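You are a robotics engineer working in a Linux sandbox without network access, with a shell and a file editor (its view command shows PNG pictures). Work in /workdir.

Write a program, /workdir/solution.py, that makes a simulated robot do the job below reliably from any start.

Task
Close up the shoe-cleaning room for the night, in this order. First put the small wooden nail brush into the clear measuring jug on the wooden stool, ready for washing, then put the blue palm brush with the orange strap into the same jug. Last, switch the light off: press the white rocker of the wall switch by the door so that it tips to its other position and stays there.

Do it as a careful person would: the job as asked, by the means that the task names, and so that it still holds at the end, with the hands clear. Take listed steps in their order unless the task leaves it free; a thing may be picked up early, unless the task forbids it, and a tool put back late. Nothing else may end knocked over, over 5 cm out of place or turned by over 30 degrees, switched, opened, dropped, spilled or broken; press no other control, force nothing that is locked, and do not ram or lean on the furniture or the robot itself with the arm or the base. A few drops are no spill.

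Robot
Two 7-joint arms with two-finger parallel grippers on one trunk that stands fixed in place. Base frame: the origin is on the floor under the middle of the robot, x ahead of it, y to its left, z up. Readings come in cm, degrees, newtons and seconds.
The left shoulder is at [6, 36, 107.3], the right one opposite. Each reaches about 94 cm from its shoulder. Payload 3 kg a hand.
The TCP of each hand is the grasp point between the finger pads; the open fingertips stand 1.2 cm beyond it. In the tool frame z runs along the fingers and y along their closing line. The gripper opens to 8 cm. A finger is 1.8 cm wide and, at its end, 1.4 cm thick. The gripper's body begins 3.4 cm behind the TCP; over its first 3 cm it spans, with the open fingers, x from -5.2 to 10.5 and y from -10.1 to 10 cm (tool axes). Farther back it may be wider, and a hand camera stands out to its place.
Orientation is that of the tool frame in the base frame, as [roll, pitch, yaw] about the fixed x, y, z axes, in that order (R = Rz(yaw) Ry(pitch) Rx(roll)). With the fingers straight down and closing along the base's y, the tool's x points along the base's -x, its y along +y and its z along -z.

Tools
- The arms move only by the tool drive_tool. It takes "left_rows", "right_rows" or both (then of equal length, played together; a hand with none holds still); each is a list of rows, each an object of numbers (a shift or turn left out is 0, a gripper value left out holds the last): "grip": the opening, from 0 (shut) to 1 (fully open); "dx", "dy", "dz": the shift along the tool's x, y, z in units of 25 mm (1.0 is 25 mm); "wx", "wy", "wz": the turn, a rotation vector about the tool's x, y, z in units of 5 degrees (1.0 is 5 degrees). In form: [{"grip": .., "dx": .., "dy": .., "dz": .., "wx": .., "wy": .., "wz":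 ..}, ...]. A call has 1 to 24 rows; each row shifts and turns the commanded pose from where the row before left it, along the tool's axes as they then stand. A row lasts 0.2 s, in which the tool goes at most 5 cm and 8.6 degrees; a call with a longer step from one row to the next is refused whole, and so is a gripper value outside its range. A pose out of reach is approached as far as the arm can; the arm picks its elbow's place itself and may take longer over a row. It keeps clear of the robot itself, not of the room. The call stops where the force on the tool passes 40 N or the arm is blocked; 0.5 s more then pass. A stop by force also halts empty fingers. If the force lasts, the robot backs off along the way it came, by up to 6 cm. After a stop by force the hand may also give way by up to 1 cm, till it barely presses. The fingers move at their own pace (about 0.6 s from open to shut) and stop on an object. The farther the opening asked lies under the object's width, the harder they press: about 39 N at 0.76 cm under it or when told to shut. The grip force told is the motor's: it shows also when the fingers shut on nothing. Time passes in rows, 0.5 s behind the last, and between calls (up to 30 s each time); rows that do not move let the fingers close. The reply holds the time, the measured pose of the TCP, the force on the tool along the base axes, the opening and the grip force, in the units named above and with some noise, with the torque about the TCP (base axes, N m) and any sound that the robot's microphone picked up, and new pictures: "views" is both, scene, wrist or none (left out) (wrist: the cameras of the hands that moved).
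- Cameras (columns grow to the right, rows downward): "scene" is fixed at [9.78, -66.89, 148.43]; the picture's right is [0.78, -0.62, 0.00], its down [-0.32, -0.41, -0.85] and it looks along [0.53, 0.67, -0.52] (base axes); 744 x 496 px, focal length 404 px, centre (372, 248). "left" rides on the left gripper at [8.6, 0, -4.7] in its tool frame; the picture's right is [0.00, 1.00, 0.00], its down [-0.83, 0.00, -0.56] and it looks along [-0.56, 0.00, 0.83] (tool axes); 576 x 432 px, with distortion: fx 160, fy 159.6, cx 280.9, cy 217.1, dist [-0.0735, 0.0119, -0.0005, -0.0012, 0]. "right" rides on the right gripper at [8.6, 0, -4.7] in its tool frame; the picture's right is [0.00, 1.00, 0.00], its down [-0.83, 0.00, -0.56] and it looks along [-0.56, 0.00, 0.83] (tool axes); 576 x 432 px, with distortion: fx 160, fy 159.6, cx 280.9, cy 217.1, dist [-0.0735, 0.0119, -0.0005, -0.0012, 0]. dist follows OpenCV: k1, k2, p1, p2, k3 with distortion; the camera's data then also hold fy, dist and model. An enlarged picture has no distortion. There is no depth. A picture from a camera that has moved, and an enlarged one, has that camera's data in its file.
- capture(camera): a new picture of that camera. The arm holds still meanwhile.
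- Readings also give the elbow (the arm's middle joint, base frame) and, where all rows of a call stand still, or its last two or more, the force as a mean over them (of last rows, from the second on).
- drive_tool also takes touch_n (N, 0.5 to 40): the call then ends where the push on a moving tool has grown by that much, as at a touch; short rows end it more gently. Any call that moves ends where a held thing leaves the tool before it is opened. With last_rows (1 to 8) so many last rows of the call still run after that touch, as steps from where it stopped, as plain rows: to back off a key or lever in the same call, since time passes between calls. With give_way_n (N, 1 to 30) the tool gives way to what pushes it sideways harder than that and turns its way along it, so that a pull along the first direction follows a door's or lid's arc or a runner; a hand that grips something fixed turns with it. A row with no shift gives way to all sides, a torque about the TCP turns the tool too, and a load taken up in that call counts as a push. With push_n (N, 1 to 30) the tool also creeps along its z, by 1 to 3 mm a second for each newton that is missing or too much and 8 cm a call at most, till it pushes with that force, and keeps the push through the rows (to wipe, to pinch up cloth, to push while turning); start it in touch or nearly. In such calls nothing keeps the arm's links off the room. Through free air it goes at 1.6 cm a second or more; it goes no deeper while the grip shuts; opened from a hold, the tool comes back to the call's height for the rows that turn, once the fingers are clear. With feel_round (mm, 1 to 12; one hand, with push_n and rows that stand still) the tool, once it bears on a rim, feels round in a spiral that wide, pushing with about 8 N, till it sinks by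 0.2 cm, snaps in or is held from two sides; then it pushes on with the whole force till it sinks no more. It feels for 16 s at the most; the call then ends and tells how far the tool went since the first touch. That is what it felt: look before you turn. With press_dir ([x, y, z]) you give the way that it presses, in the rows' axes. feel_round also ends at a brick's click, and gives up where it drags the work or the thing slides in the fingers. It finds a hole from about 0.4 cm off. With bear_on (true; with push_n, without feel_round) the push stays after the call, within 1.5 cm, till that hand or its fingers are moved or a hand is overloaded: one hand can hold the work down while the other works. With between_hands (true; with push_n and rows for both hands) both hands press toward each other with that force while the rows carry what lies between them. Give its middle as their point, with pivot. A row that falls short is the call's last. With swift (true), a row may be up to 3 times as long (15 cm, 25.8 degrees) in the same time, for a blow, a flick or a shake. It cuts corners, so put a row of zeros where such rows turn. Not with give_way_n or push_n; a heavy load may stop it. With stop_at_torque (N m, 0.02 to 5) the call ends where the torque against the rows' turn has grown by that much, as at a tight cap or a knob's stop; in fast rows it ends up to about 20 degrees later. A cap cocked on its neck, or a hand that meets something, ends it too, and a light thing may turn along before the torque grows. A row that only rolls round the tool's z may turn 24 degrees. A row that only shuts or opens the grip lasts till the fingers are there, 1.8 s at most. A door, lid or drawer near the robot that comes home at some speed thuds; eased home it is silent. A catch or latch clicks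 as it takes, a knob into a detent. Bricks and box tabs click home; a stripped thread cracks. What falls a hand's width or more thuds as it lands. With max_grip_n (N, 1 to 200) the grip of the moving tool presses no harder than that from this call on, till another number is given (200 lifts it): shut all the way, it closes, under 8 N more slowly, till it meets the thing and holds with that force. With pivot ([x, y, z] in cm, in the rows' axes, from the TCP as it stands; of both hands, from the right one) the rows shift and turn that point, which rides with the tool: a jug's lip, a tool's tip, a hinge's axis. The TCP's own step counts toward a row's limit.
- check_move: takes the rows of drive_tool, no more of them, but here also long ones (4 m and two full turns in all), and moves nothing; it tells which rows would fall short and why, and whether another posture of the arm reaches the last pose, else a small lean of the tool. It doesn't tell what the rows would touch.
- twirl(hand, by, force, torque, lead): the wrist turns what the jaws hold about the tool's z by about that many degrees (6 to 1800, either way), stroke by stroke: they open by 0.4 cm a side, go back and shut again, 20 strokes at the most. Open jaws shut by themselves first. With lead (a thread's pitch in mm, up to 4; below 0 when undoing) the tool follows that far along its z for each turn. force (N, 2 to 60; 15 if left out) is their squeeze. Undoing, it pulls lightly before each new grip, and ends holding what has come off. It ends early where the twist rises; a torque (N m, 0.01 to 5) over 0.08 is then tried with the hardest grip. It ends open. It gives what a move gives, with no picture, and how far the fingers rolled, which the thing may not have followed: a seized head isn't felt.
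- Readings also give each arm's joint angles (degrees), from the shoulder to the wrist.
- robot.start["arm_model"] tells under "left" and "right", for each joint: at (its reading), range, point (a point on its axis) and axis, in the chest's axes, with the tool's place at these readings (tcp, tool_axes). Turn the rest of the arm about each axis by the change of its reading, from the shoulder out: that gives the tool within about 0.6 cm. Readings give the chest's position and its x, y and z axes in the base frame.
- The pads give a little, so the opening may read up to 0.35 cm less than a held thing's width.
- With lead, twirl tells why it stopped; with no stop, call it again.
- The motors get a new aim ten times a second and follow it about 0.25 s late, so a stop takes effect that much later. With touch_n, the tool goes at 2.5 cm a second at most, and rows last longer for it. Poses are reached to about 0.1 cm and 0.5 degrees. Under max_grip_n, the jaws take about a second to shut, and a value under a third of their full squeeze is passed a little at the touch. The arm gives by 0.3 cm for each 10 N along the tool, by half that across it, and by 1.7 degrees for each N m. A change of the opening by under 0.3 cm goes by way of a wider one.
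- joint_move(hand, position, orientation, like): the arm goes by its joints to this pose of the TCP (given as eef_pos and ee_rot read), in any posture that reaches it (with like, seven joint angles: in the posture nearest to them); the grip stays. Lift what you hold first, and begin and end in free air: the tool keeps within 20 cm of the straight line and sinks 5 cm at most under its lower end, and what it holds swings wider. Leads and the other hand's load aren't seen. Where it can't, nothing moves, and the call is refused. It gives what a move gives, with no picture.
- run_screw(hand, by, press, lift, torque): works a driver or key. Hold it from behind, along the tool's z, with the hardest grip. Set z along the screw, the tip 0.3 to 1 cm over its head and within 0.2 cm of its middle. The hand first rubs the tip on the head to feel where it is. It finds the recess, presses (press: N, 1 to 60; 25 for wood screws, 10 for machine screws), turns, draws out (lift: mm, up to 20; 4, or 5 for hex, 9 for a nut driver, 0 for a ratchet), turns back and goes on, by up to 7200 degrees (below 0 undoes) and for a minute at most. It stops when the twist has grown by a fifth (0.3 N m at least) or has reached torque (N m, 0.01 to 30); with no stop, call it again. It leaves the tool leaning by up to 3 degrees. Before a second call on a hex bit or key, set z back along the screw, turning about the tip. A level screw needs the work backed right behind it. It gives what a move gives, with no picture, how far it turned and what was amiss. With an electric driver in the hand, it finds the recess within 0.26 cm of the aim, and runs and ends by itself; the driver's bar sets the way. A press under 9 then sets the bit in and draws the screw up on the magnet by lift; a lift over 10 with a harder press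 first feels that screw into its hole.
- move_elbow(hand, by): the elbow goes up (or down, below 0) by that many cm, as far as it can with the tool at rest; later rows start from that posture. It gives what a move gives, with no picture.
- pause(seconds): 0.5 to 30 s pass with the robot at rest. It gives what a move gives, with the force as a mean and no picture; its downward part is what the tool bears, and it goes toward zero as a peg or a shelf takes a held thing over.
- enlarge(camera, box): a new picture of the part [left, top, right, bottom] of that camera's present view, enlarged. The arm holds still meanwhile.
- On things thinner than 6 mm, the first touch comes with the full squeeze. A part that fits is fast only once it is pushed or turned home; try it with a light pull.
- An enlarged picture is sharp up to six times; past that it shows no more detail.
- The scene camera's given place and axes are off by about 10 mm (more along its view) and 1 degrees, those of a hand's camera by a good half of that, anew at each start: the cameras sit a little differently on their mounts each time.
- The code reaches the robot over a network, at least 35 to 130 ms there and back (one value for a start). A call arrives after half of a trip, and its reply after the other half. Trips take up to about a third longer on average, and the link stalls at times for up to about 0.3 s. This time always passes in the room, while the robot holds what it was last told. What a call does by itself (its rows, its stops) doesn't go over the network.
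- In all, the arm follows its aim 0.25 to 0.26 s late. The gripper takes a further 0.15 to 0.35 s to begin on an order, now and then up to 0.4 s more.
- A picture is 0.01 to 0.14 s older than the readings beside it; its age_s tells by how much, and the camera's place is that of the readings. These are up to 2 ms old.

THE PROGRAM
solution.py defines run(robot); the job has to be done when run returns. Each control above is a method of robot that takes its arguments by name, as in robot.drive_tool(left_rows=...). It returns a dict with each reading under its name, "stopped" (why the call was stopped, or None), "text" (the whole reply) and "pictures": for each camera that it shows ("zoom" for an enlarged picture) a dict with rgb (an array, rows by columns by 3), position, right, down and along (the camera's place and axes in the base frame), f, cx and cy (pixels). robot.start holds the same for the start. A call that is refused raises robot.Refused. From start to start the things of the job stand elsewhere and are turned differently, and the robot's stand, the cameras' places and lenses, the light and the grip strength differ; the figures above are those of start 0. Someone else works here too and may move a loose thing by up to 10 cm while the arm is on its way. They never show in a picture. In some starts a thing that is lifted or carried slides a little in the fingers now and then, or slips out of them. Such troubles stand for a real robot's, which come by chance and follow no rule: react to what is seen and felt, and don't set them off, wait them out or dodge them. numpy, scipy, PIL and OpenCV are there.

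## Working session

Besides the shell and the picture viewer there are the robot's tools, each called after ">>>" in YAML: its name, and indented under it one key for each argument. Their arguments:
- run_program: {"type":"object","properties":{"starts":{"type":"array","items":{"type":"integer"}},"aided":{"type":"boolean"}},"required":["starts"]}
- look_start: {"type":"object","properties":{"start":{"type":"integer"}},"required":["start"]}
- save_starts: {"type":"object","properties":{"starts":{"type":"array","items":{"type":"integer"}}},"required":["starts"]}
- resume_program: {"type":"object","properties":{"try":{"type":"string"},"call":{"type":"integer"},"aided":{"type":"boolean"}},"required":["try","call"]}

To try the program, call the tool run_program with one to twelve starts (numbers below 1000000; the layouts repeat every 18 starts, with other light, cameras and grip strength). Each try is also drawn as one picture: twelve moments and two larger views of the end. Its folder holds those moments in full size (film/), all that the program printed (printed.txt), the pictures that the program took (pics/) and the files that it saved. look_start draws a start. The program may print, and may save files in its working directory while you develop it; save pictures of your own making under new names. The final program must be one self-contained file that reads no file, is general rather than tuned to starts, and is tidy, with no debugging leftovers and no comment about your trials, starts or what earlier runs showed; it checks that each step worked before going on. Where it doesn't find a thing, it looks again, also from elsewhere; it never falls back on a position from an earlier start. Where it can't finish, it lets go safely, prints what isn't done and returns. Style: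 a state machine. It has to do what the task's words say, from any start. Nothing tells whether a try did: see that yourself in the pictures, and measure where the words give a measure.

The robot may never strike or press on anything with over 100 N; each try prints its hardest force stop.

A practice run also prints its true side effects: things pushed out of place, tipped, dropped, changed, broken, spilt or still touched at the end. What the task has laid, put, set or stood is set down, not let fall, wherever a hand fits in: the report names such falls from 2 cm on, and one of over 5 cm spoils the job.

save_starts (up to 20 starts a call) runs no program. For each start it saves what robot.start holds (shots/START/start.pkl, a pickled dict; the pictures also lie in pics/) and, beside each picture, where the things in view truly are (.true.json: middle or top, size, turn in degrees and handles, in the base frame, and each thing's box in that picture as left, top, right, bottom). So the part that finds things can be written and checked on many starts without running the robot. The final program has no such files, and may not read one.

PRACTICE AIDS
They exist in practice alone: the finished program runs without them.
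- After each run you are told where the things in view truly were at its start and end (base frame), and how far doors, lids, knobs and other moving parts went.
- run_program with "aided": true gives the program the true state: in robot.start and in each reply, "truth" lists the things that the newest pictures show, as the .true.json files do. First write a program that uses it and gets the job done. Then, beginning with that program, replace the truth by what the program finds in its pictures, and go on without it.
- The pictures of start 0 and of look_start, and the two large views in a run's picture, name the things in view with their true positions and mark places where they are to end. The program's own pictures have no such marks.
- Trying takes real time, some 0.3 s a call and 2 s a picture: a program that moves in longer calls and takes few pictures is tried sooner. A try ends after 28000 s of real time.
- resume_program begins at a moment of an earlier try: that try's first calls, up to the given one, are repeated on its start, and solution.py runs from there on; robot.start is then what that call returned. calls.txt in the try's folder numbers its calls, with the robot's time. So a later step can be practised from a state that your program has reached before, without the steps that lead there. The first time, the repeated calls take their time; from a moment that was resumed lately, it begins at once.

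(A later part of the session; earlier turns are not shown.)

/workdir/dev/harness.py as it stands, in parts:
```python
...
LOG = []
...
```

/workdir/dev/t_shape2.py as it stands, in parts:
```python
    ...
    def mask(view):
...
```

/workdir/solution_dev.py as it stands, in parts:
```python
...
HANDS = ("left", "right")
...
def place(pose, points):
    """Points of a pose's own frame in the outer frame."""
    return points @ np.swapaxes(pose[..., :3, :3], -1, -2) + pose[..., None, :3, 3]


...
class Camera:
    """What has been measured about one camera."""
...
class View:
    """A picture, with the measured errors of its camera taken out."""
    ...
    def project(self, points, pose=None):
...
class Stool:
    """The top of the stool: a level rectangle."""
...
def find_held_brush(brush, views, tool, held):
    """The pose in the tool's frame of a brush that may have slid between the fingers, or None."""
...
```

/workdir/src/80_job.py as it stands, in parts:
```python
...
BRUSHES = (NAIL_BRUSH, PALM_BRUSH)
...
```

```bash
cd /workdir; cat src/60_arm.py src/70_plan.py
```

```text
# ---------------------------------------------------------------- the robot

FULL_OPENING = 8.0
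WRIST_BACK, WRIST_ASIDE, WRIST_RADIUS = 20.7, 8.8, 6.5
UPPER_ARM, FOREARM = 32.7, 39.3


class Arm:
    """One arm with its gripper."""

    def __init__(self, robot, name):
        self.robot, self.name = robot, name
        self.readings = robot.start
        self.shoulder = np.add(robot.start["chest position"], robot.start["arm_model"][name]["point"][0])
        self.side = np.sign(self.shoulder[1])
        self.aim = self.pose()

    def reading(self, name):
        return self.readings[f"{self.name}_{name}"]

    def pose(self):
        return make_pose(self.reading("eef_pos"),
                         Rotation.from_euler("xyz", self.reading("ee_rot"), degrees=True).as_matrix())

    def holding(self):
        return 1.5 < self.reading("width") < FULL_OPENING - 1.0 and self.reading("grip_force") > 5.0

    def easy_yaw(self, positions):
        """The yaw of the hand at which its last joint stands in the middle of its range."""
        x, y, _ = np.moveaxis(positions - self.shoulder, -1, 0)
        return np.arctan2(y, x) - self.side * np.pi / 4

    def twist(self, poses):
        """How far the hand is turned from its easy yaw."""
        spin = poses[..., :3, :3] @ FINGERS_DOWN
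        yaw = np.arctan2(spin[..., 1, 0] - spin[..., 0, 1], spin[..., 0, 0] + spin[..., 1, 1])
        return (yaw - self.easy_yaw(poses[..., :3, 3]) + np.pi) % (2 * np.pi) - np.pi

    def strain(self, poses):
        """A cost that grows as the arm nears the ends of its joints; zero where it is at ease."""
        fingers = poses[..., :3, 2]
        flange = poses[..., :3, 3] - WRIST_BACK * fingers - self.shoulder
        lean = np.arctan2(np.sum(fingers[..., :2] * unit(flange[..., :2]), axis=-1), -fingers[..., 2])
        out = np.linalg.norm(flange[..., :2], axis=-1) - WRIST_ASIDE * np.cos(lean)
        up = flange[..., 2] - WRIST_ASIDE * np.sin(lean)
        span = np.hypot(out, up)
        bend = np.arccos(np.minimum((span ** 2 + FOREARM ** 2 - UPPER_ARM ** 2) / (2 * span * FOREARM), 1.0))
        backward = np.degrees(bend + lean - np.arctan2(up, out))
        return excess(span, 66, 3) + excess(backward, 93, 15) + excess(np.degrees(np.abs(self.twist(poses))), 110, 25)

    def rows(self, path):
        rows = []
        for start, end in zip([self.aim, *path], path):
            step = np.linalg.inv(start) @ end
            values = np.append(step[:3, 3] / 2.5, Rotation.from_matrix(step[:3, :3]).as_rotvec(degrees=True) / 5)
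            rows.append(dict(zip(("dx", "dy", "dz", "wx", "wy", "wz"), values.tolist())))
        return rows

    def can_follow(self, waypoints):
        reply = self.robot.check_move(**{f"{self.name}_rows": self.rows(waypoints)})
        if DEBUG: LOG.append(('check', self.name, reply["text"][:250]))
        return "fall short" not in reply["text"]

    def drive(self, rows, **options):
        self.readings = self.robot.drive_tool(**{f"{self.name}_rows": rows}, **options)

    def try_move(self, waypoints, step=4.0, **options):
        """Go through the waypoints in straight lines; tells whether the hand got there unhindered."""
        path = [pose for start, end in zip([self.aim, *waypoints], waypoints) if max(gap(start, end)) > 1e-3
                for pose in between(start, end, step, 7.0)]
        for first in range(0, len(path), 24):
            part = path[first:first + 24]
            self.drive(self.rows(part), **options)
            distance, angle = gap(self.pose(), part[-1])
            if self.readings["stopped"] or distance > 1.0 or angle > np.radians(4):
                self.aim = self.pose()
                return False
            self.aim = part[-1]
        return True

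    def move(self, waypoints, step=4.0, **options):
        if not self.try_move(waypoints, step, **options):
            raise Trouble(f"the {self.name} hand did not get there: {self.readings['stopped'] or 'out of reach'}")

    def set_opening(self, opening):
        self.drive([{"grip": min(opening / FULL_OPENING, 1.0)}])


class Eyes:
    """The scene camera and the cameras on the hands."""

    def __init__(self, robot, arms):
        self.robot = robot
        self.arms = {arm.name: arm for arm in arms}
        self.wide = {name: View(Camera(), robot.start["pictures"][name]) for name in ("scene", *self.arms)}
        self.mounts = {arm.name: np.linalg.inv(arm.pose()) @ self.wide[arm.name].told for arm in arms}

    def look(self, points, names=None):
        """Enlarged pictures round these points, from those of the cameras that face them."""
        views = []
        for name in names or self.wide:
            wide = self.wide[name]
            if name in self.arms:
                wide.told = self.arms[name].pose() @ self.mounts[name]
            pixels = np.clip(wide.project(points), 0, wide.size)
            low, high = pixels.min(axis=0), pixels.max(axis=0)
            if np.all(high - low > 4):
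                half = wide.size / 2 * max(1 / 6, *((high - low) / wide.size))
                middle = np.clip((low + high) / 2, half, wide.size - half)
                reply = self.robot.enlarge(camera=name, box=[int(edge) for edge in (*middle - half, *middle + half)])
                views.append(View(wide.camera, reply["pictures"]["zoom"]))
        return views

    def light_level(self):
        return self.robot.capture(camera="scene")["pictures"]["scene"]["rgb"].mean()


# ---------------------------------------------------------------- room for the hand

PLATFORM = ((-60.0, -50.0, 0.0), (17.0, 50.0, 74.0))  # the robot's own table, with all under it
WALL_BEHIND_ROCKER, DOOR_FRAME_DEPTH, DOOR_FRAME_ASIDE = 1.3, 2.5, 8.0
RELEASE_OPENING = 0.7


def surface(low, high):
    """Points about a centimetre apart on the faces of a box."""
    points = np.array(list(itertools.product(
        *(np.linspace(a, b, int(np.ceil((b - a) / 1.2)) + 1) for a, b in zip(low, high)))))
    return points[box_distance(points, low, high) > -1e-6]


HAND_BODY = np.vstack([surface(*box) for box in (
    ((-1.9, -10.15, -4.5), (1.9, 10.15, -3.4)),  # front of the gripper
    ((-2.8, -10.3, -11.0), (2.8, 10.3, -5.5)),  # its back
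    ((-5.25, -1.6, -8.2), (-3.0, 1.6, -4.5)),  # box on its side
    ((7.5, -1.3, -8.4), (11.0, 1.3, -4.8)),  # camera
    ((3.0, -0.8, -10.0), (7.5, 0.8, -6.5)),  # camera's stalk
    ((-4.4, -9.0, -15.2), (4.4, 9.0, -11.2)),  # flange
)])
WRIST_RING = np.array([(WRIST_ASIDE * np.cos(a), WRIST_ASIDE * np.sin(a), -WRIST_BACK)
                       for a in np.radians(range(0, 360, 30))])


def hand_points(opening):
    fingers = [(x, side * (opening / 2 + outer * np.interp(z, (-2.3, 1.2), (2.6, 1.45))), z)
               for x in (-1.0, 1.0) for side in (-1, 1) for outer in (0, 1) for z in np.linspace(-3.4, 1.2, 10)]
    return np.vstack([fingers, HAND_BODY])


class Room:
    """Where things were last seen."""

    def __init__(self):
        self.stool = self.switch = self.proud_half = self.jug = None
        self.lying = {}

    def fixed_clearance(self, poses, points):
        """How far these points of the tool, and the wrist, stay from the wall and the robot's table."""
        def wall_distance(spots):
            frame = DOOR_FRAME_DEPTH * (spots[..., 1] < self.switch[1] - DOOR_FRAME_ASIDE)
            return self.switch[0] + WALL_BEHIND_ROCKER - frame - spots[..., 0]

        spots = place(poses, points)
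        wrist = wall_distance(poses[..., :3, 3] - WRIST_BACK * poses[..., :3, 2]) - WRIST_RADIUS
        return np.minimum(np.minimum(wall_distance(spots), box_distance(spots, *PLATFORM)).min(axis=-1), wrist)

    def crowding(self, poses, points, brush):
        """A cost for the hand coming straight down to these poses close to anything but this brush."""
        spots = place(poses, points)
        clearances = [self.fixed_clearance(poses, points), jug_distance(spots, self.jug).min(axis=-1),
                      jug_distance(place(poses, WRIST_RING), self.jug).min(axis=-1) - WRIST_RADIUS]
        clearances += [other.distance(spots, pose).min(axis=-1) + 1.0
                       for other, pose in self.lying.items() if other is not brush]
        return sum(excess(-room, -3.0, 1.0) + excess(-room, -1.0, 0.2) for room in clearances)

    def raised(self, pose, points):
        """The pose, lifted where need be till these points of the tool pass over the jug."""
        lowest = place(pose, points)[:, 2].min()
        return shifted(pose, max(self.stool.height + JUG_HEIGHT + 3.0 - lowest, 0.0) * UP)

    def route(self, arm, start, goal, points):
        """Waypoints over the jug to the goal, or to over it. The hand turns upright and away from the wall."""
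        start, goal = self.raised(start, points), self.raised(goal, points)
        distance, angle = gap(start, goal)
        if distance < 5.0 and angle < np.radians(12):
            return [start, goal]
        ends = []
        for pose in (start, goal):
            spot = pose[:3, 3].copy()
            spot[0] = np.clip(spot[0], PLATFORM[1][0] + 14.0, self.switch[0] - 14.0)
            out = spot[:2] - arm.shoulder[:2]
            spot[:2] = arm.shoulder[:2] + unit(out) * np.clip(np.linalg.norm(out), 30.0, 68.0)
            ends.append(np.append(spot, arm.easy_yaw(pose[:3, 3]) + arm.twist(pose)))
        upright = [self.raised(make_pose(spot, turn("z", yaw) @ FINGERS_DOWN), points)
                   for *spot, yaw in np.linspace(*ends, 3)]
        return [start, make_pose(upright[0][:3, 3], start[:3, :3]), *upright,
                make_pose(upright[-1][:3, 3], goal[:3, :3]), goal]


class Plan(NamedTuple):
    """A pose of one hand, with its opening and the pose that the brush has in it."""
    cost: float
    arm: Arm
    pose: np.ndarray
    opening: float
    held: np.ndarray


def plan_grasps(room, arms, brush):
    """Ways to take a lying brush across its back, the best first.

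    Where the jug or the wall is in the way, the hand leans along the brush, takes it toward one
    end, and comes a little askew.
    """
    pose = room.lying[brush]
    frame, corner = brush.footprint(pose)
    opening = min(2 * corner[1] + 2.8, FULL_OPENING)
    points = hand_points(opening)
    flip, pitch, end, skew, roll = np.transpose(list(itertools.product(
        (0, 1), np.linspace(-2 / 3, 1, 6), np.linspace(-1, 1, 5), np.linspace(-1, 1, 5), (-1, 0, 1))))
    level = frame[:3, :3] @ turn("z", np.pi * flip) @ FINGERS_DOWN
    square = level @ turn("y", np.radians(45) * pitch)
    axes = turn("z", np.radians(20) * skew) @ level @ turn("x", np.radians(8) * roll) @ turn("y", np.radians(45) * pitch)
    spots = pose[:3, 3] + (corner[0] - 2.0) * end[:, None] * level[:, :, 0]
    spots[:, 2] = np.maximum(spots[:, 2] - 0.1, room.stool.height + 0.5 - (axes[:, 2] @ points.T).min(axis=1))
    poses = make_pose(spots, axes)
    held = np.linalg.inv(make_pose(spots, square)) @ pose
    cost = (1.5 * pitch ** 2 + 1.5 * end ** 2 + 2.5 * skew ** 2 + 1.5 * roll ** 2
            + excess(spots[:, 2] - pose[2, 3], 0.4, 0.3) + room.crowding(poses, points, brush)
            + excess(-brush.distance(place(poses, points), pose).min(axis=1), -0.6, 0.2))
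    over_jug = room.jug[:3, 3] + JUG_HEIGHT * UP
    plans = []
    for arm in arms:
        release = make_pose(over_jug, turn("z", arm.easy_yaw(over_jug)) @ FINGERS_DOWN)
        travel = np.linalg.norm(pose[:3, 3] - arm.shoulder) / 100 + np.abs(arm.twist(poses)) / 10
        total = cost + arm.strain(poses) + min(arm.strain(release), 8.0) / 2 + travel
        plans += [Plan(total[k], arm, poses[k], opening, held[k]) for k in np.flatnonzero(total < 30)]
    return sorted(plans, key=lambda plan: plan.cost)


def plan_releases(room, arm, brush, held, width, start):
    """Ways to hold the brush as deep in the jug as the fingers go, the best first."""
    load = place(held, brush.body)
    points = np.vstack([load, hand_points(width + RELEASE_OPENING)])
    near = points[points[:, 2] > -9.0]
    heights = JUG_HEIGHT + np.arange(-3.0, 4.0, 0.25)
    yaws = make_pose(room.jug[:3, 3], turn("z", arm.easy_yaw(room.jug[:3, 3]) + np.radians(range(-150, 151, 15))))
    plans = []
    for pitch, roll in itertools.product((-20, -10, 0, 10, 20), (-8, 0, 8)):
        axes = FINGERS_DOWN @ turn("x", np.radians(roll)) @ turn("y", np.radians(pitch))
        hanging = load @ axes.T
        middle = (hanging.min(axis=0) + hanging.max(axis=0)) / 2
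        poses = make_pose([(*-share * middle[:2], height) for share in (1.0, 0.8, 0.6) for height in heights], axes)
        depth = JUG_HEIGHT - poses[:, 2, 3] - hanging[:, 2].min()
        cost = (excess(-mouth_distance(place(poses, near)).min(axis=1), -0.75, 0.2) + excess(-depth, -2.0, 0.5)
                + excess(-mouth_distance(place(poses, load)).min(axis=1), -1.2, 0.4)
                - 0.5 * depth + (pitch / 15) ** 2 + (roll / 8) ** 2)
        poses = yaws @ poses[cost.argmin()]
        total = (cost.min() + arm.strain(poses) + excess(-room.fixed_clearance(poses, points), -3.0, 0.5)
                 + 0.5 * np.abs(arm.twist(poses) - arm.twist(start)))
        plans += [Plan(total[k], arm, poses[k], width + RELEASE_OPENING, held) for k in np.flatnonzero(total < 20)]
    return sorted(plans, key=lambda plan: plan.cost)


def first_feasible(plans, feasible, tries=40):
    """The first plan that passes the test; those much like one that failed are skipped."""
    failed = []
    for plan in plans:
        if len(failed) == tries:
            break
        if not any(plan.arm is other.arm and gap(plan.pose, other.pose)[1] < np.radians(9) for other in failed):
            if feasible(plan):
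                return plan
            failed.append(plan)
    return None


def same_plan(plans, old):
    """The plan that stands where an earlier one did, and is not much worse, or None."""
    close = [(gap(plan.pose, old.pose), plan) for plan in plans if plan.arm is old.arm and plan.cost < old.cost + 4.0]
    close = [(distance + 10 * angle, plan) for (distance, angle), plan in close
             if distance < 1.0 and angle < np.radians(6)]
    return min(close, key=lambda item: item[0])[1] if close else None
```

```bash
cd /workdir; cat src/80_job.py; cat dev/harness.py dev/lib.py dev/data.py
```

```text
# ---------------------------------------------------------------- the job

BRUSHES = (NAIL_BRUSH, PALM_BRUSH)
MOST_SETBACKS = 14
TOUCH = 3.0
REST_PLACE = np.array([42.0, 30.0, 112.0])
OPEN_HAND = hand_points(FULL_OPENING)


def pitched(degrees):
    """The fingers, from straight down, raised toward the wall."""
    return turn("y", -np.radians(degrees)) @ FINGERS_DOWN


def region(centre, half):
    return corners(centre - half, centre + half)


class Job:
    """A state machine: each state is a method that returns the next state, or None at the end."""

    def __init__(self, robot):
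        self.arms = [Arm(robot, name) for name in HANDS]
        self.eyes = Eyes(robot, self.arms)
        self.room = Room()
        self.arm = self.arms[1]
        self.brush = self.grasp = self.release = self.held = None
        self.in_jug = set()
        self.lit_level = robot.start["pictures"]["scene"]["rgb"].mean()
        self.light_off = False
        self.setbacks = 0

    def run(self):
        state = self.survey
        while state is not None:
            try:
                state = state()
            except (Trouble, self.eyes.robot.Refused) as trouble:
                print(f"{state.__name__}: {trouble}")
                self.setbacks += 1
                if state == self.give_up:
                    break
                state = self.recover if self.setbacks < MOST_SETBACKS else self.give_up
        for brush in BRUSHES:
            if brush not in self.in_jug:
                print(f"Not done: the {brush.name} is not in the jug.")
        print("Done: both brushes are in the jug and the light is off." if self.light_off
              else "Not done: the light is still on.")

    # ------------------------------------------------------------ moving

    def bulk(self, arm):
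        """The points of a hand and of what it holds, in the tool's frame."""
        if arm is self.arm and self.held is not None:
            return np.vstack([hand_points(arm.reading("width")), place(self.held, self.brush.body)])
        return OPEN_HAND

    def travel(self, arm, goal, **options):
        arm.move(self.room.route(arm, arm.aim, goal, self.bulk(arm)), **options)

    def rest(self, arm):
        """Take a hand out of the way, to where its camera overlooks the stool."""
        goal = make_pose(REST_PLACE * (1, arm.side, 1), FINGERS_DOWN)
        if self.room.switch is None:
            arm.move([make_pose(np.maximum(arm.aim[:3, 3], goal[:3, 3] * UP - 15), arm.aim[:3, :3]), goal])
        elif max(gap(arm.aim, goal)) > 0.5:
            self.travel(arm, goal)

    def take_arm(self, arm):
        if arm is not self.arm:
            self.rest(self.arm)
        self.arm = arm

    # ------------------------------------------------------------ looking

    def stool_views(self, names=None):
        return self.eyes.look(self.room.stool.corners(rise=JUG_HEIGHT, margin=2.0), names)

    def lookouts(self, arm):
        """Two places over the stool from which a hand's camera sees it from different sides."""
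        for aside, yaw, pitch in ((10.0, -50, 0), (5.0, 50, 20)):
            yield make_pose(self.room.stool.middle + (0.0, arm.side * aside, 38.0),
                            turn("z", arm.side * np.radians(yaw)) @ FINGERS_DOWN @ turn("y", np.radians(pitch)))

    def search(self, name, finder):
        """Seek a thing on the stool, from where the cameras are and then from elsewhere."""
        found = finder(self.stool_views())
        for arm in self.arms:
            for pose in self.lookouts(arm):
                if found is None:
                    self.take_arm(arm)
                    self.travel(arm, pose)
                    found = finder(self.stool_views())
        if found is None:
            raise Trouble(f"the {name} is not to be seen")
        return found

    def track_jug(self):
        """Look whether the jug has been moved; tells whether it was seen."""
        stool, last = self.room.stool, self.room.jug
        jug = find_jug(self.eyes.look(region(last[:3, 3] + 7 * UP, (11, 11, 8))), stool, last)
        if jug is None or gap(jug, last)[0] > 2.0:
            jug = find_jug(self.stool_views(), stool, last)
        self.room.jug = last if jug is None else jug
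        return jug is not None

    def track_brush(self):
        """Look whether the brush that is to be taken has been moved."""
        last = self.room.lying[self.brush]
        pose = find_brush(self.brush, self.eyes.look(region(last[:3, 3], (7, 7, 3))), self.room.stool)
        if pose is None or gap(pose, last)[0] > 1.5:
            pose = find_brush(self.brush, self.stool_views(), self.room.stool)
        if pose is None:
            raise Trouble(f"the {self.brush.name} is out of sight")
        self.room.lying[self.brush] = pose

    def whereabouts(self, brush, views):
        """The pose of a brush that lies beside the jug, "jug" if it is in it, or None."""
        pose = find_brush(brush, views, self.room.stool)
        if pose is not None and np.linalg.norm((pose - self.room.jug)[:2, 3]) > JUG_FOOT + 1.0:
            return pose
        return "jug" if brush in self.in_jug or shows_in_jug(brush, views, self.room.jug) > 5.0 else None

    # ------------------------------------------------------------ states

    def survey(self):
        """Find the stool, and measure the cameras' mounts on the marks in its top."""
        reach = corners((*ARMS_REACH[0], STOOL_HEIGHT), (*ARMS_REACH[1], STOOL_HEIGHT))
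        stool = self.room.stool = find_stool(self.eyes.look(reach, HANDS), STOOL_HEIGHT)
        if stool is None:
            raise Trouble("the stool is not to be seen")
        top = stool.corners(margin=4.0)
        views = self.eyes.look(top, ("right", "left", "scene"))
        for view in views:
            measure_tint(view, stool)
        for arm in self.arms:
            arm.move([make_pose((stool.middle[0], arm.aim[1, 3], 100.0), FINGERS_DOWN)])
            for pose in self.lookouts(arm):
                arm.move([pose])
                views += self.eyes.look(top, [arm.name])
            self.rest(arm)
        if calibrate(views, stool) > 0.2:
            self.room.stool = None
            raise Trouble("the cameras do not agree on the stool")
        return self.locate_switch

    def locate_switch(self):
        """Find the switch, and with it the wall, and see which half of the rocker stands out."""
        nearest = self.room.stool.high[0] - 2.0
        wall = corners((nearest + 10, *WALL_PATCH[0]), (nearest + 10, *WALL_PATCH[1]))
        self.take_arm(self.arms[1])
        views = []
        for y, z in ((-32, 130), (-12, 118), (-22, 112), (-5, 130), (-40, 118)):
            self.arm.move([make_pose((min(nearest - 15, 50.0), y, z), pitched(45))])
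            views = views[-1:] + self.eyes.look(wall, [self.arm.name])
            guess, clarity = find_switch(views, nearest) if len(views) == 2 else (None, 0.0)
            if clarity > 0.55:
                break
        else:
            raise Trouble("the switch is not to be seen")
        views = []
        for aside in (13.0, -13.0):
            self.arm.move([make_pose(guess + (-15.0, aside, 6.0), pitched(45))])
            views += self.eyes.look(region(guess, 6.0), [self.arm.name])
        switch, proud_half, fit = fit_rocker(views, guess)
        if fit < 0.55:
            raise Trouble("the rocker is not to be made out")
        self.room.switch, self.room.proud_half = switch, proud_half
        return self.take_stock

    def take_stock(self):
        """See where the jug and the brushes are, and choose what is to be done next."""
        room = self.room
        self.rest(self.arm)
        room.jug = self.search("jug", lambda views: find_jug(views, room.stool, room.jug))
        room.lying = {}
        for brush in BRUSHES:
            where = self.search(brush.name, lambda views: self.whereabouts(brush, views))
            if isinstance(where, str):
                self.in_jug.add(brush)
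            else:
                self.in_jug.discard(brush)
                room.lying[brush] = where
        self.brush = next(iter(room.lying), None)
        return self.press_switch if self.brush is None else self.approach

    def approach(self):
        """Choose a grasp that an arm can carry through, and go to over it."""
        room = self.room

        def feasible(grasp):
            arm, width = grasp.arm, 2 * self.brush.half[1]
            bulk = np.vstack([hand_points(width), place(grasp.held, self.brush.body)])
            there = room.route(arm, arm.aim, grasp.pose, OPEN_HAND) + [grasp.pose]
            return arm.can_follow(there) and first_feasible(
                plan_releases(room, arm, self.brush, grasp.held, width, grasp.pose),
                lambda release: arm.can_follow(there + room.route(arm, grasp.pose, release.pose, bulk) + [release.pose]),
                tries=6) is not None

        self.grasp = first_feasible(plan_grasps(room, self.arms, self.brush), feasible)
        if self.grasp is None:
            raise Trouble(f"there is no way to take the {self.brush.name}")
        self.take_arm(self.grasp.arm)
        self.arm.set_opening(self.grasp.opening)
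        self.travel(self.arm, self.grasp.pose)
        return self.close_in

    def close_in(self):
        """Come down round the brush in two stages, looking before each whether all is still in place."""
        for rise, step in ((3.5, 1.0), (0.0, 0.4)):
            self.track_jug()
            self.track_brush()
            grasp = same_plan(plan_grasps(self.room, [self.arm], self.brush), self.grasp)
            if grasp is None:
                raise Trouble(f"the {self.brush.name} or the jug is not where it was")
            self.grasp = grasp
            self.arm.move([make_pose((*grasp.pose[:2, 3], self.arm.aim[2, 3]), grasp.pose[:3, :3]),
                           shifted(grasp.pose, rise * UP)], step, touch_n=TOUCH)
        return self.pick_up

    def pick_up(self):
        self.arm.set_opening(0.0)
        if not self.arm.holding():
            raise Trouble(f"the fingers did not close on the {self.brush.name}")
        self.held = self.grasp.held
        del self.room.lying[self.brush]
        self.arm.move([shifted(self.arm.aim, 3.0 * UP)], 1.0)
        return self.carry

    def releases(self):
        return plan_releases(self.room, self.arm, self.brush, self.held, self.arm.reading("width"), self.arm.aim)

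    def carry(self):
        """Bring the brush to over the jug."""
        self.release = first_feasible(self.releases(), lambda release: self.arm.can_follow(
            self.room.route(self.arm, self.arm.aim, release.pose, self.bulk(self.arm)) + [release.pose]))
        if self.release is None:
            raise Trouble("there is no way to reach into the jug")
        self.travel(self.arm, self.release.pose, step=3.0)
        return self.take_aim

    def take_aim(self):
        """See where the jug is and how the brush lies in the fingers by now."""
        seen = self.track_jug()
        tool = self.arm.pose()
        views = self.eyes.look(region((tool @ self.held)[:3, 3], self.brush.half[0] + 1.5))
        held = find_held_brush(self.brush, views, tool, self.held)
        if held is None or not seen:
            raise Trouble("the jug is out of sight" if held is not None else f"the {self.brush.name} is out of sight")
        self.held = held
        self.release = same_plan(self.releases(), self.release)
        if self.release is None:
            raise Trouble(f"the jug has been moved, or the {self.brush.name} has slid")
        return self.put_in

    def put_in(self):
        """Lower the brush into the jug as far as the fingers go, and let go of it there."""
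        arm, goal = self.arm, self.release.pose
        arm.move([make_pose((*goal[:2, 3], arm.aim[2, 3]), goal[:3, :3])], 1.0)
        if not arm.try_move([goal], 0.4, touch_n=TOUCH):
            if not arm.holding() or arm.aim[2, 3] > goal[2, 3] + 1.0:
                raise Trouble(f"the {self.brush.name} did not go in: {arm.readings['stopped']}")
        arm.drive([{"grip": (arm.reading("width") + RELEASE_OPENING) / FULL_OPENING}, {}, {}, {}])
        self.held = None
        arm.move([shifted(arm.aim, 4.0 * UP)], 1.0)
        return self.check_jug

    def check_jug(self):
        """Look down into the jug."""
        self.arm.set_opening(FULL_OPENING)
        self.arm.move([shifted(self.arm.aim, 6.0 * UP)])
        views = self.eyes.look(region(self.room.jug[:3, 3] + 6 * UP, 7.0))
        if isinstance(self.whereabouts(self.brush, views), str):
            self.in_jug.add(self.brush)
        return self.take_stock

    def press_switch(self):
        """Creep onto the half of the rocker that stands out till it clicks, and see the room go dark."""
        self.take_arm(self.arms[1])
        arm, axes = self.arm, pitched(70)
        edge = axes @ (-0.9, 0.0, 1.2)  # the edge of the fingertips that meets the rocker
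        flush = make_pose(self.room.switch + self.room.proud_half * 0.7 * ROCKER_HALF_HEIGHT * UP - edge, axes)
        arm.set_opening(0.0)
        arm.move([shifted(flush, (-15.0, 0, 0)), shifted(flush, (-4.0, 0, 0))])
        arm.move([shifted(flush, (-1.3, 0, 0))], 0.3, touch_n=TOUCH)
        for depth in np.arange(-1.2, 0.7, 0.1):
            moved = arm.try_move([shifted(flush, (depth, 0, 0))], touch_n=5.0)
            if not moved or "click" in str(arm.readings.get("heard")) or arm.reading("wrist_force")[0] < -5.0:
                break
        arm.move([shifted(arm.aim, (-8.0, 0, 0))], 2.0)
        self.rest(arm)
        self.light_off = self.eyes.light_level() < 0.5 * self.lit_level
        if not self.light_off:
            self.room.switch = None
            raise Trouble("the light did not go out")
        return None

    def recover(self):
        """Get clear of whatever is near, and take the job up again where it stands."""
        if self.room.stool is None or self.room.switch is None:
            for arm in self.arms:
                self.rest(arm)
            return self.survey if self.room.stool is None else self.locate_switch
        if self.held is not None and self.arm.holding():
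            return self.carry
        self.held = None
        if self.arm.reading("grip_force") > 5.0 and self.grasp is not None:
            self.arm.set_opening(self.grasp.opening)
        return self.take_stock

    def give_up(self):
        """Set down what is held where it was taken, and draw the hands back."""
        if self.held is not None and self.arm.holding():
            self.travel(self.arm, self.grasp.pose, step=3.0)
            self.arm.try_move([self.grasp.pose], 0.5, touch_n=TOUCH)
            self.arm.set_opening(self.grasp.opening)
        self.held = None
        for arm in self.arms:
            self.rest(arm)
        return None


def run(robot):
    Job(robot).run()


# ================================================================ development harness
DEBUG = True
LOG = []
import pickle as _pk, time as _time, traceback as _tb
np.set_printoptions(precision=2, suppress=True, linewidth=200)
_plain_run = run
def run(robot):
    out = open('log.txt', 'w'); shots = []; now = {'truth': {}, 't': 0, 'state': '', 'calls': 0}
    def note(*a): print(f"[{now['t']:.0f}s c{now['calls']}]", *a, file=out, flush=True)
    def wrap(name):
        f = getattr(robot, name)
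        def g(**k):
            r = f(**k); now['calls'] += 1
            for t in r.get('truth', []) or []: now['truth'][t['name']] = t
            now['t'] = r.get('t', now['t'])
            if r.get('stopped') or r.get('heard'): note('   !', name, r.get('stopped'), r.get('heard'), {h: (r.get(h+'_eef_pos'), r.get(h+'_width')) for h in HANDS if h+'_rows' in k})
            if name == 'enlarge':
                p = dict(r['pictures']['zoom']); p['rgb'] = cv2.imencode('.png', p['rgb'])[1]
                shots.append(dict(cam=k['camera'], state=now['state'], call=now['calls'], pic=p, truth=r.get('truth'), jug=job.room.jug, brush=job.brush and job.brush.name, held=job.held,
                                  tool={a.name: a.pose() for a in job.arms}))
            return r
        return g
    class P:
        start = robot.start; Refused = robot.Refused
    for n in ('drive_tool', 'enlarge', 'capture', 'check_move', 'pause'): setattr(P, n, staticmethod(wrap(n)))
    job = Job(P)
    NAMES = {NAIL_BRUSH: 'nail brush', PALM_BRUSH: 'blue palm brush'}
    def report():
        T = now['truth']; room = job.room
        for l in LOG: note('    ', *l)
        LOG.clear()
        if room.jug is not None and 'measuring jug' in T:
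            j = T['measuring jug']; a = np.radians(j['yaw'])
            note('     jug', room.jug[:2, 3], 'err', room.jug[:2, 3] - (j['centre'][:2] - 1.5 * np.array([np.cos(a), np.sin(a)])), round((np.degrees(heading(room.jug) - a) + 180) % 360 - 180, 1), 'tilt', j.get('tilt'))
        for b, p in room.lying.items():
            if NAMES[b] in T:
                t = T[NAMES[b]]; note('    ', b.name, p[:3, 3], 'up', round(p[2, 2], 2), 'err', p[:2, 3] - t['centre'][:2], round((np.degrees(heading(p)) - t['yaw'] + 90) % 180 - 90, 1), 'true z', t['centre'][2], t.get('tilt'))
        if job.held is not None:
            p = job.arm.pose() @ job.held; t = T.get(NAMES[job.brush], {})
            note('     held', job.held[:3, 3], 'pitch', round(np.degrees(np.arcsin(job.held[2, 0]))), 'at', p[:3, 3], 'true', t.get('centre'), t.get('tilt'))
    def trace(name):
        f = getattr(job, name)
        def g():
            now['state'] = name; t0 = _time.process_time()
            try:
                return f()
            except Exception as e:
                note('  TROUBLE', repr(e))
                if not isinstance(e, Trouble): note(_tb.format_exc())
                raise
            finally:
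                a = job.arm
                note(name, f'cpu {_time.process_time() - t0:.1f}', a.name, a.reading('eef_pos'), a.reading('ee_rot'), 'w', a.reading('width'), 'q', np.round(a.reading('joint angles')).astype(int), 'aimerr', np.round(a.pose()[:3, 3] - a.aim[:3, 3], 2))
                if name == 'approach' and job.grasp: note('     grasp cost', round(job.grasp.cost, 1), job.grasp.pose[:3, 3], 'tilt', round(np.degrees(np.arccos(min(1, -job.grasp.pose[2, 2])))))
                if name in ('carry', 'take_aim') and job.release: note('     release cost', round(job.release.cost, 1), job.release.pose[:3, 3])
                if name == 'locate_switch': note('     switch', job.room.switch, job.room.proud_half, now['truth'].get('light switch rocker', {}).get('pivot'))
                if name == 'survey' and job.room.stool: note('     stool', job.room.stool.low, job.room.stool.high, job.room.stool.height)
                report()
        g.__name__ = name
        setattr(job, name, g)
    for n in STATES:
        if hasattr(job, n): trace(n)
    try:
        job.run()
    finally:
        s = job.room.stool
        _pk.dump(dict(shots=shots, cams={n: (v.camera.mount_error, v.camera.tint) for n, v in job.eyes.wide.items()}, stool=s and (s.low, s.high, s.height), switch=job.room.switch), open('dump.pkl', 'wb'))
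STATES = 'survey locate_switch take_stock approach close_in pick_up carry take_aim put_in check_jug press_switch recover give_up nudge'.split()
import glob
DEBUG=True; LOG=[]
exec(compile(''.join(open(f).read() for f in sorted(glob.glob('/workdir/src/*.py'))),'/workdir/solution_dev.py','exec'))
open('/workdir/solution_dev.py','w').write(''.join(open(f).read() for f in sorted(glob.glob('/workdir/src/*.py'))))
import pickle,glob,numpy as np,re
def load(s):
    d=pickle.load(open(glob.glob(f'/workdir/runs/00[78]_start{s}/data.pkl')[0],'rb'))
    T={}
    for sh in d['shots'][::-1]:
        for t in sh['truth']: T[t['name']]=t
    d['T']=T
    j=T['measuring jug']; a=np.radians(j['yaw'])
    d['J']=np.array(j['centre'][:2])-2.65*np.array([np.cos(a),np.sin(a)]); d['Jyaw']=a
    return d
def calibrated(s):
    import lib
    d=load(s); me,lo,hi,h=pickle.load(open('/workdir/dev/cal.pkl','rb'))[s]
    C={}
    for k,(e,t) in me.items():
        C[k]=lib.Camera(); C[k].mount_error=e; C[k].tint=t
    d['C']=C; d['stool']=lib.Stool(lo,hi,h)
    for x in d['shots']: x['view']=lib.View(C[x['cam']],x['pic'])
    return d
def views(d,*tags,cam=None): return [x['view'] for x in d['shots'] if x['tag'] in tags and cam in(None,x['cam'])]
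def switch_data(s):
    import lib
    d=pickle.load(open(glob.glob(f'/workdir/runs/0*_start{s}/data.pkl')[-1] if 0 else f'/workdir/runs/009_start{s}/data.pkl','rb'))
    c=calibrated(s)
    for x in d['shots']: x['view']=lib.View(c['C'][x['cam']],x['pic'])
    d['T']=c['T']; d['stool']=c['stool']
    return d
```

```bash
cd /workdir; sed 's/np.float[0-9]*//g' runs/010_start4/log.txt | cut -c1-230 | grep -v "check" | tail -70; cat > dev/dump.py <<'EOF'
import pickle,glob,cv2,numpy as np,lib
def load(run):
    f=glob.glob(f'/workdir/runs/{run}*/dump.pkl')[0]
    d=pickle.load(open(f,'rb'))
    C={}
    for k,(e,t) in d['cams'].items():
        C[k]=lib.Camera(); C[k].mount_error=e; C[k].tint=t
    d['C']=C
    if d['stool']: d['S']=lib.Stool(*d['stool'])
    for x in d['shots']:
        p=dict(x['pic']); p['rgb']=cv2.imdecode(p['rgb'],1)
        x['view']=lib.View(C[x['cam']],p)
        x['T']={t['name']:t for t in x['truth'] or []}
    return d
def calls(d,a,b): return [x for x in d['shots'] if a<=x['call']<=b]
def sheet(ims,name,w=500,cols=3):
    ims=[cv2.resize(i,(w,w*3//4),interpolation=cv2.INTER_AREA) for i in ims]
    while len(ims)%cols: ims.append(np.zeros_like(ims[0]))
    cv2.imwrite(name,np.vstack([np.hstack(ims[i:i+cols]) for i in range(0,len(ims),cols)])[...,::-1])
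def dots(im,view,pts,col=(255,0,0),r=2):
    for p in view.project(pts):
        if np.all(np.abs(p)<5000): cv2.circle(im,(int(round(p[0])),int(round(p[1]))),r,col,-1)
def outline(im,mask,col=(0,255,0)):
    cs,_=cv2.findContours(mask.astype(np.uint8),cv2.RETR_LIST,cv2.CHAIN_APPROX_NONE); cv2.drawContours(im,cs,-1,col,1)
EOF
cd dev; python -c "
import dump
d=dump.load('010')
for x in d['shots']: print(x['call'],x['state'],x['cam'],x['brush'],end=' | ')
"
```

```text
[83s c93]      jug [[0.34, 0.27, 0.31], [0.34, 0.27, 0.31], [0.34, 0.27, 0.31], [0.34, 0.27, 0.31]]
[83s c93]      held nail brush 1.0 [0.17 0.01 0.07]
[83s c93]      jug [55.71  9.46] err [0.08 0.05] -0.4 tilt 0
[83s c93]      palm brush [32.55 12.51 51.82] up 1.0 err [0.05 0.01] -0.6 true z 51.4 0
[83s c93]      held [0.17 0.01 0.07] pitch 0 at [55.68  9.02 70.04] true [55.7, 9.0, 69.3] 1
[92s c96]    ! drive_tool None thud {'right': ([55.99, 9.49, 61.85], 4.25)}
[94s c97] put_in cpu 0.0 right [55.83, 9.43, 65.9] [-180.0, 0.1, -152.6] w 4.25 q [ 12  71  35  84 -53  43  42] aimerr [-0.04 -0.1  -0.12]
[94s c97]      jug [55.71  9.46] err [0.08 0.05] -0.4 tilt 0
[94s c97]      palm brush [32.55 12.51 51.82] up 1.0 err [0.05 0.01] -0.6 true z 51.4 0
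[96s c102]      find nail brush 1.8 1.0
[96s c102]      injug nail brush [190, 161, 243] 156
[96s c102]      jug [55.71  9.46] err [0.08 0.05] -0.4 tilt 0
[96s c102]      palm brush [32.55 12.51 51.82] up 1.0 err [0.05 0.01] -0.6 true z 51.4 0
[101s c112] take_stock cpu 0.8 right [42.03, -29.88, 112.11] [-179.9, -0.1, -179.9] w 7.96 q [-114   51  136  142  -33   81   40] aimerr [0.03 0.12 0.11]
[101s c112]      jug [[0.38, 0.46, 0.39], [0.38, 0.46, 0.38]]
[101s c112]      find nail brush 1.75 1.0
[101s c112]      find palm brush 1.05 1.0
[101s c112]      jug [55.81  9.41] err [ 0.18 -0.  ] -0.4 tilt 0
[101s c112]      palm brush [32.55 12.49 51.79] up 1.0 err [ 0.05 -0.01] -0.9 true z 51.4 0
[108s c116] approach cpu 0.5 right [32.47, 12.56, 68.66] [179.8, 0.1, -62.6] w 7.96 q [ 15  59  42 114 -69  37 -13] aimerr [-0.08  0.07 -0.06]
[108s c116]      grasp cost 0.8 [32.55 12.49 51.72] tilt 0
[108s c116]      jug [55.81  9.41] err [ 0.18 -0.  ] -0.4 tilt 0
[108s c116]      palm brush [32.55 12.49 51.79] up 1.0 err [ 0.05 -0.01] -0.9 true z 51.4 0
[119s c130] close_in cpu 2.3 right [32.56, 12.55, 51.83] [179.9, 0.2, -62.0] w 7.96 q [ 26  82  30  93 -78  30 -12] aimerr [ 0.05 -0.01  0.06]
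[119s c130]      jug [[0.33, 0.45, 0.14], [0.33, 0.46, 0.13]]
[119s c130]      find palm brush 1.79 1.0
[119s c130]      jug [[0.31, 0.44, 0.0], [0.31, 0.46, 0.0]]
[119s c130]      find palm brush 1.26 1.0
[119s c130]      jug [55.71  9.46] err [0.08 0.05] -0.4 tilt 0
[119s c130]      palm brush [32.51 12.56 51.87] up 1.0 err [0.01 0.06] -0.2 true z 51.4 0
[122s c132] pick_up cpu 0.0 right [32.55, 12.48, 54.82] [179.9, 0.2, -62.0] w 4.82 q [ 24  78  32  97 -78  31 -11] aimerr [ 0.04 -0.08  0.05]
[122s c132]      jug [55.71  9.46] err [0.08 0.05] -0.4 tilt 0
[122s c132]      held [ 0.   0.  -0.1] pitch 2 at [32.55 12.48 54.92] true [32.6, 12.5, 54.4] 0
[126s c134] carry cpu 0.1 right [55.67, 9.54, 69.16] [-179.8, 0.0, -77.7] w 4.82 q [  8  69  40  87 -57  46 -30] aimerr [-0.04  0.08 -0.16]
[126s c134]      release cost -1.2 [55.71  9.46 63.77]
[126s c134]      jug [55.71  9.46] err [0.08 0.05] -0.4 tilt 0
[126s c134]      held [ 0.   0.  -0.1] pitch 2 at [55.67  9.54 69.26] true [55.7, 9.5, 68.8] 0
[126s c140]   TROUBLE Trouble('the jug has been moved, or the palm brush has slid')
[126s c140] take_aim cpu 1.5 right [55.67, 9.54, 69.16] [-179.8, 0.0, -77.7] w 4.82 q [  8  69  40  87 -57  46 -30] aimerr [-0.04  0.08 -0.16]
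[126s c140]      jug [[0.26, 0.3, 0.32], [0.27, 0.29, 0.32], [0.26, 0.29, 0.32], [0.06, 0.06, 0.08]]
[126s c140]      held palm brush 0.83 [ 0.51 -0.6   1.71]
[126s c140]      jug [55.66  9.51] err [0.03 0.1 ] 0.3 tilt 0
[126s c140]      held [ 0.51 -0.6   1.71] pitch 45 at [56.37  9.17 67.45] true [55.7, 9.5, 68.8] 0
[126s c140] recover cpu 0.0 right [55.67, 9.54, 69.16] [-179.8, 0.0, -77.7] w 4.82 q [  8  69  40  87 -57  46 -30] aimerr [-0.04  0.08 -0.16]
[126s c140]      jug [55.66  9.51] err [0.03 0.1 ] 0.3 tilt 0
[126s c140]      held [ 0.51 -0.6   1.71] pitch 45 at [56.37  9.17 67.45] true [55.7, 9.5, 68.8] 0
[129s c142] carry cpu 0.1 right [55.17, 9.89, 73.17] [179.8, 0.0, -77.6] w 4.82 q [  7  64  43  90 -54  49 -31] aimerr [ 0.    0.   -0.16]
[129s c142]      release cost -2.5 [55.17  9.89 65.27]
[129s c142]      jug [55.66  9.51] err [0.03 0.1 ] 0.3 tilt 0
[129s c142]      held [ 0.51 -0.6   1.71] pitch 45 at [55.86  9.52 71.46] true [55.2, 9.9, 72.8] 0
[129s c148] take_aim cpu 0.8 right [55.17, 9.89, 73.17] [179.8, 0.0, -77.6] w 4.82 q [  7  64  43  90 -54  49 -31] aimerr [ 0.    0.   -0.16]
[129s c148]      release cost -2.4 [55.26  9.85 65.27]
[129s c148]      jug [[0.33, 0.33, 0.35], [0.33, 0.32, 0.35]]
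[129s c148]      held palm brush 0.81 [ 0.64 -0.65  1.67]
[129s c148]      jug [55.76  9.41] err [ 0.13 -0.  ] 0.3 tilt 0
[129s c148]      held [ 0.64 -0.65  1.67] pitch 41 at [55.93  9.41 71.49] true [55.2, 9.9, 72.8] 0
[138s c151]    ! drive_tool None thud {'right': ([55.24, 9.94, 65.32], 5.53)}
[139s c152] put_in cpu 0.0 right [55.39, 9.88, 69.35] [179.8, 0.1, -77.6] w 5.53 q [  9  68  40  87 -56  47 -31] aimerr [0.13 0.03 0.08]
[139s c152]      jug [55.76  9.41] err [ 0.13 -0.  ] 0.3 tilt 0
[141s c157]      find palm brush 1.15 1.0
[141s c157]      injug palm brush [173, 173, 272] 152
[141s c157]      jug [55.76  9.41] err [ 0.13 -0.  ] 0.3 tilt 0
[146s c167] take_stock cpu 1.0 right [42.26, -30.17, 112.24] [-179.9, 0.1, 179.9] w 8.02 q [-120   48  139  142  -30   79   36] aimerr [ 0.26 -0.17  0.24]
[146s c167]      jug [[0.36, 0.41, 0.38], [0.36, 0.41, 0.38]]
[146s c167]      find nail brush 0.26 0.42
[146s c167]      find palm brush 0.97 1.0
[146s c167]      jug [55.76  9.41] err [ 0.13 -0.  ] -0.4 tilt 0
[164s c180]    ! drive_tool None click {'right': ([86.92, -15.0, 120.94], 0.02)}
[171s c183] press_switch cpu 0.1 right [42.17, -29.64, 112.01] [-179.9, 0.1, 180.0] w 0.02 q [-123   45  142  143  -27   77   34] aimerr [0.17 0.36 0.01]
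[171s c183]      jug [55.76  9.41] err [ 0.13 -0.  ] -0.4 tilt 0
1 survey left None | 2 survey right None | 3 survey right None | 4 survey left None | 5 survey scene None | 8 survey left None | 10 survey left None | 14 survey right None | 16 survey right None | 19 locate_switch right None | 21 locate_switch right None | 23 locate_switch right None | 25 locate_switch right None | 27 take_stock scene None | 28 take_stock left None | 29 take_stock right None | 30 take_stock scene None | 31 take_stock left None | 32 take_stock right None | 33 take_stock scene None | 34 take_stock left None | 35 take_stock right None | 40 close_in scene nail brush | 41 close_in left nail brush | 42 close_in right nail brush | 43 close_in scene nail brush | 44 close_in left nail brush | 45 close_in right nail brush | 47 close_in scene nail brush | 48 close_in left nail brush | 49 close_in right nail brush | 50 close_in scene nail brush | 51 close_in left nail brush | 52 close_in right nail brush | 53 close_in scene nail brush | 54 close_in left nail brush | 55 close_in right nail brush | 57 take_stock scene nail brush | 58 take_stock left nail brush | 59 take_stock right nail brush | 60 take_stock scene nail brush | 61 take_stock left nail brush | 62 take_stock right nail brush | 63 take_stock scene nail brush | 64 take_stock left nail brush | 65 take_stock right nail brush | 70 close_in scene nail brush | 71 close_in left nail brush | 72 close_in right nail brush | 73 close_in scene nail brush | 74 close_in left nail brush | 75 close_in right nail brush | 77 close_in scene nail brush | 78 close_in left nail brush | 79 close_in right nail brush | 80 close_in scene nail brush | 81 close_in left nail brush | 82 close_in right nail brush | 88 take_aim scene nail brush | 89 take_aim left nail brush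 | 90 take_aim right nail brush | 91 take_aim scene nail brush | 92 take_aim left nail brush | 93 take_aim right nail brush | 100 check_jug scene nail brush | 101 check_jug left nail brush | 102 check_jug right nail brush | 104 take_stock scene nail brush | 105 take_stock left nail brush | 106 take_stock right nail brush | 107 take_stock scene nail brush | 108 take_stock left nail brush | 109 take_stock right nail brush | 110 take_stock scene nail brush | 111 take_stock left nail brush | 112 take_stock right nail brush | 117 close_in scene palm brush | 118 close_in left palm brush | 119 close_in right palm brush | 120 close_in scene palm brush | 121 close_in left palm brush | 122 close_in right palm brush | 124 close_in scene palm brush | 125 close_in left palm brush | 126 close_in right palm brush | 127 close_in scene palm brush | 128 close_in left palm brush | 129 close_in right palm brush | 135 take_aim scene palm brush | 136 take_aim left palm brush | 137 take_aim right palm brush | 138 take_aim scene palm brush | 139 take_aim left palm brush | 140 take_aim right palm brush | 143 take_aim scene palm brush | 144 take_aim left palm brush | 145 take_aim right palm brush | 146 take_aim scene palm brush | 147 take_aim left palm brush | 148 take_aim right palm brush | 155 check_jug scene palm brush | 156 check_jug left palm brush | 157 check_jug right palm brush | 159 take_stock scene palm brush | 160 take_stock left palm brush | 161 take_stock right palm brush | 162 take_stock scene palm brush | 163 take_stock left palm brush | 164 take_stock right palm brush | 165 take_stock scene palm brush | 166 take_stock left palm brush | 167 take_stock right palm brush | 
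```

```bash
cd /workdir/dev; cat > t_held.py <<'EOF'
import dump,lib,sys,numpy as np,cv2
from lib import *
d=dump.load(sys.argv[1]); ims=[]
for a in map(int,sys.argv[2:]):
    S=dump.calls(d,a,a+2)
    brush={b.name:b for b in BRUSHES}[S[0]['brush']]
    V=[x['view'] for x in S]
    arm=min(HANDS,key=lambda h:np.linalg.norm(S[0]['tool'][h][:2,3]-S[0]['jug'][:2,3]))
    tool=S[0]['tool'][arm]; held=S[0]['held']
    h=find_held_brush(brush,V,tool,held); print(lib.LOG); lib.LOG.clear()
    for v in V:
        im=v.rgb.copy(); dump.outline(im,brush.mask(v))
        dump.dots(im,v,place(tool@held,brush.body[24:48]),(255,255,0))
        if h is not None: dump.dots(im,v,place(tool@h,brush.body[24:48]),(255,0,255))
        ims.append(im)
dump.sheet(ims,'/tmp/a.png',560)
EOF
python t_held.py 010 138 91
```

```text
[('held', 'palm brush', np.float64(0.83), array([ 0.51, -0.6 ,  1.71]))]
[('held', 'nail brush', np.float64(1.0), array([0.17, 0.01, 0.07]))]
```

View /tmp/a.png

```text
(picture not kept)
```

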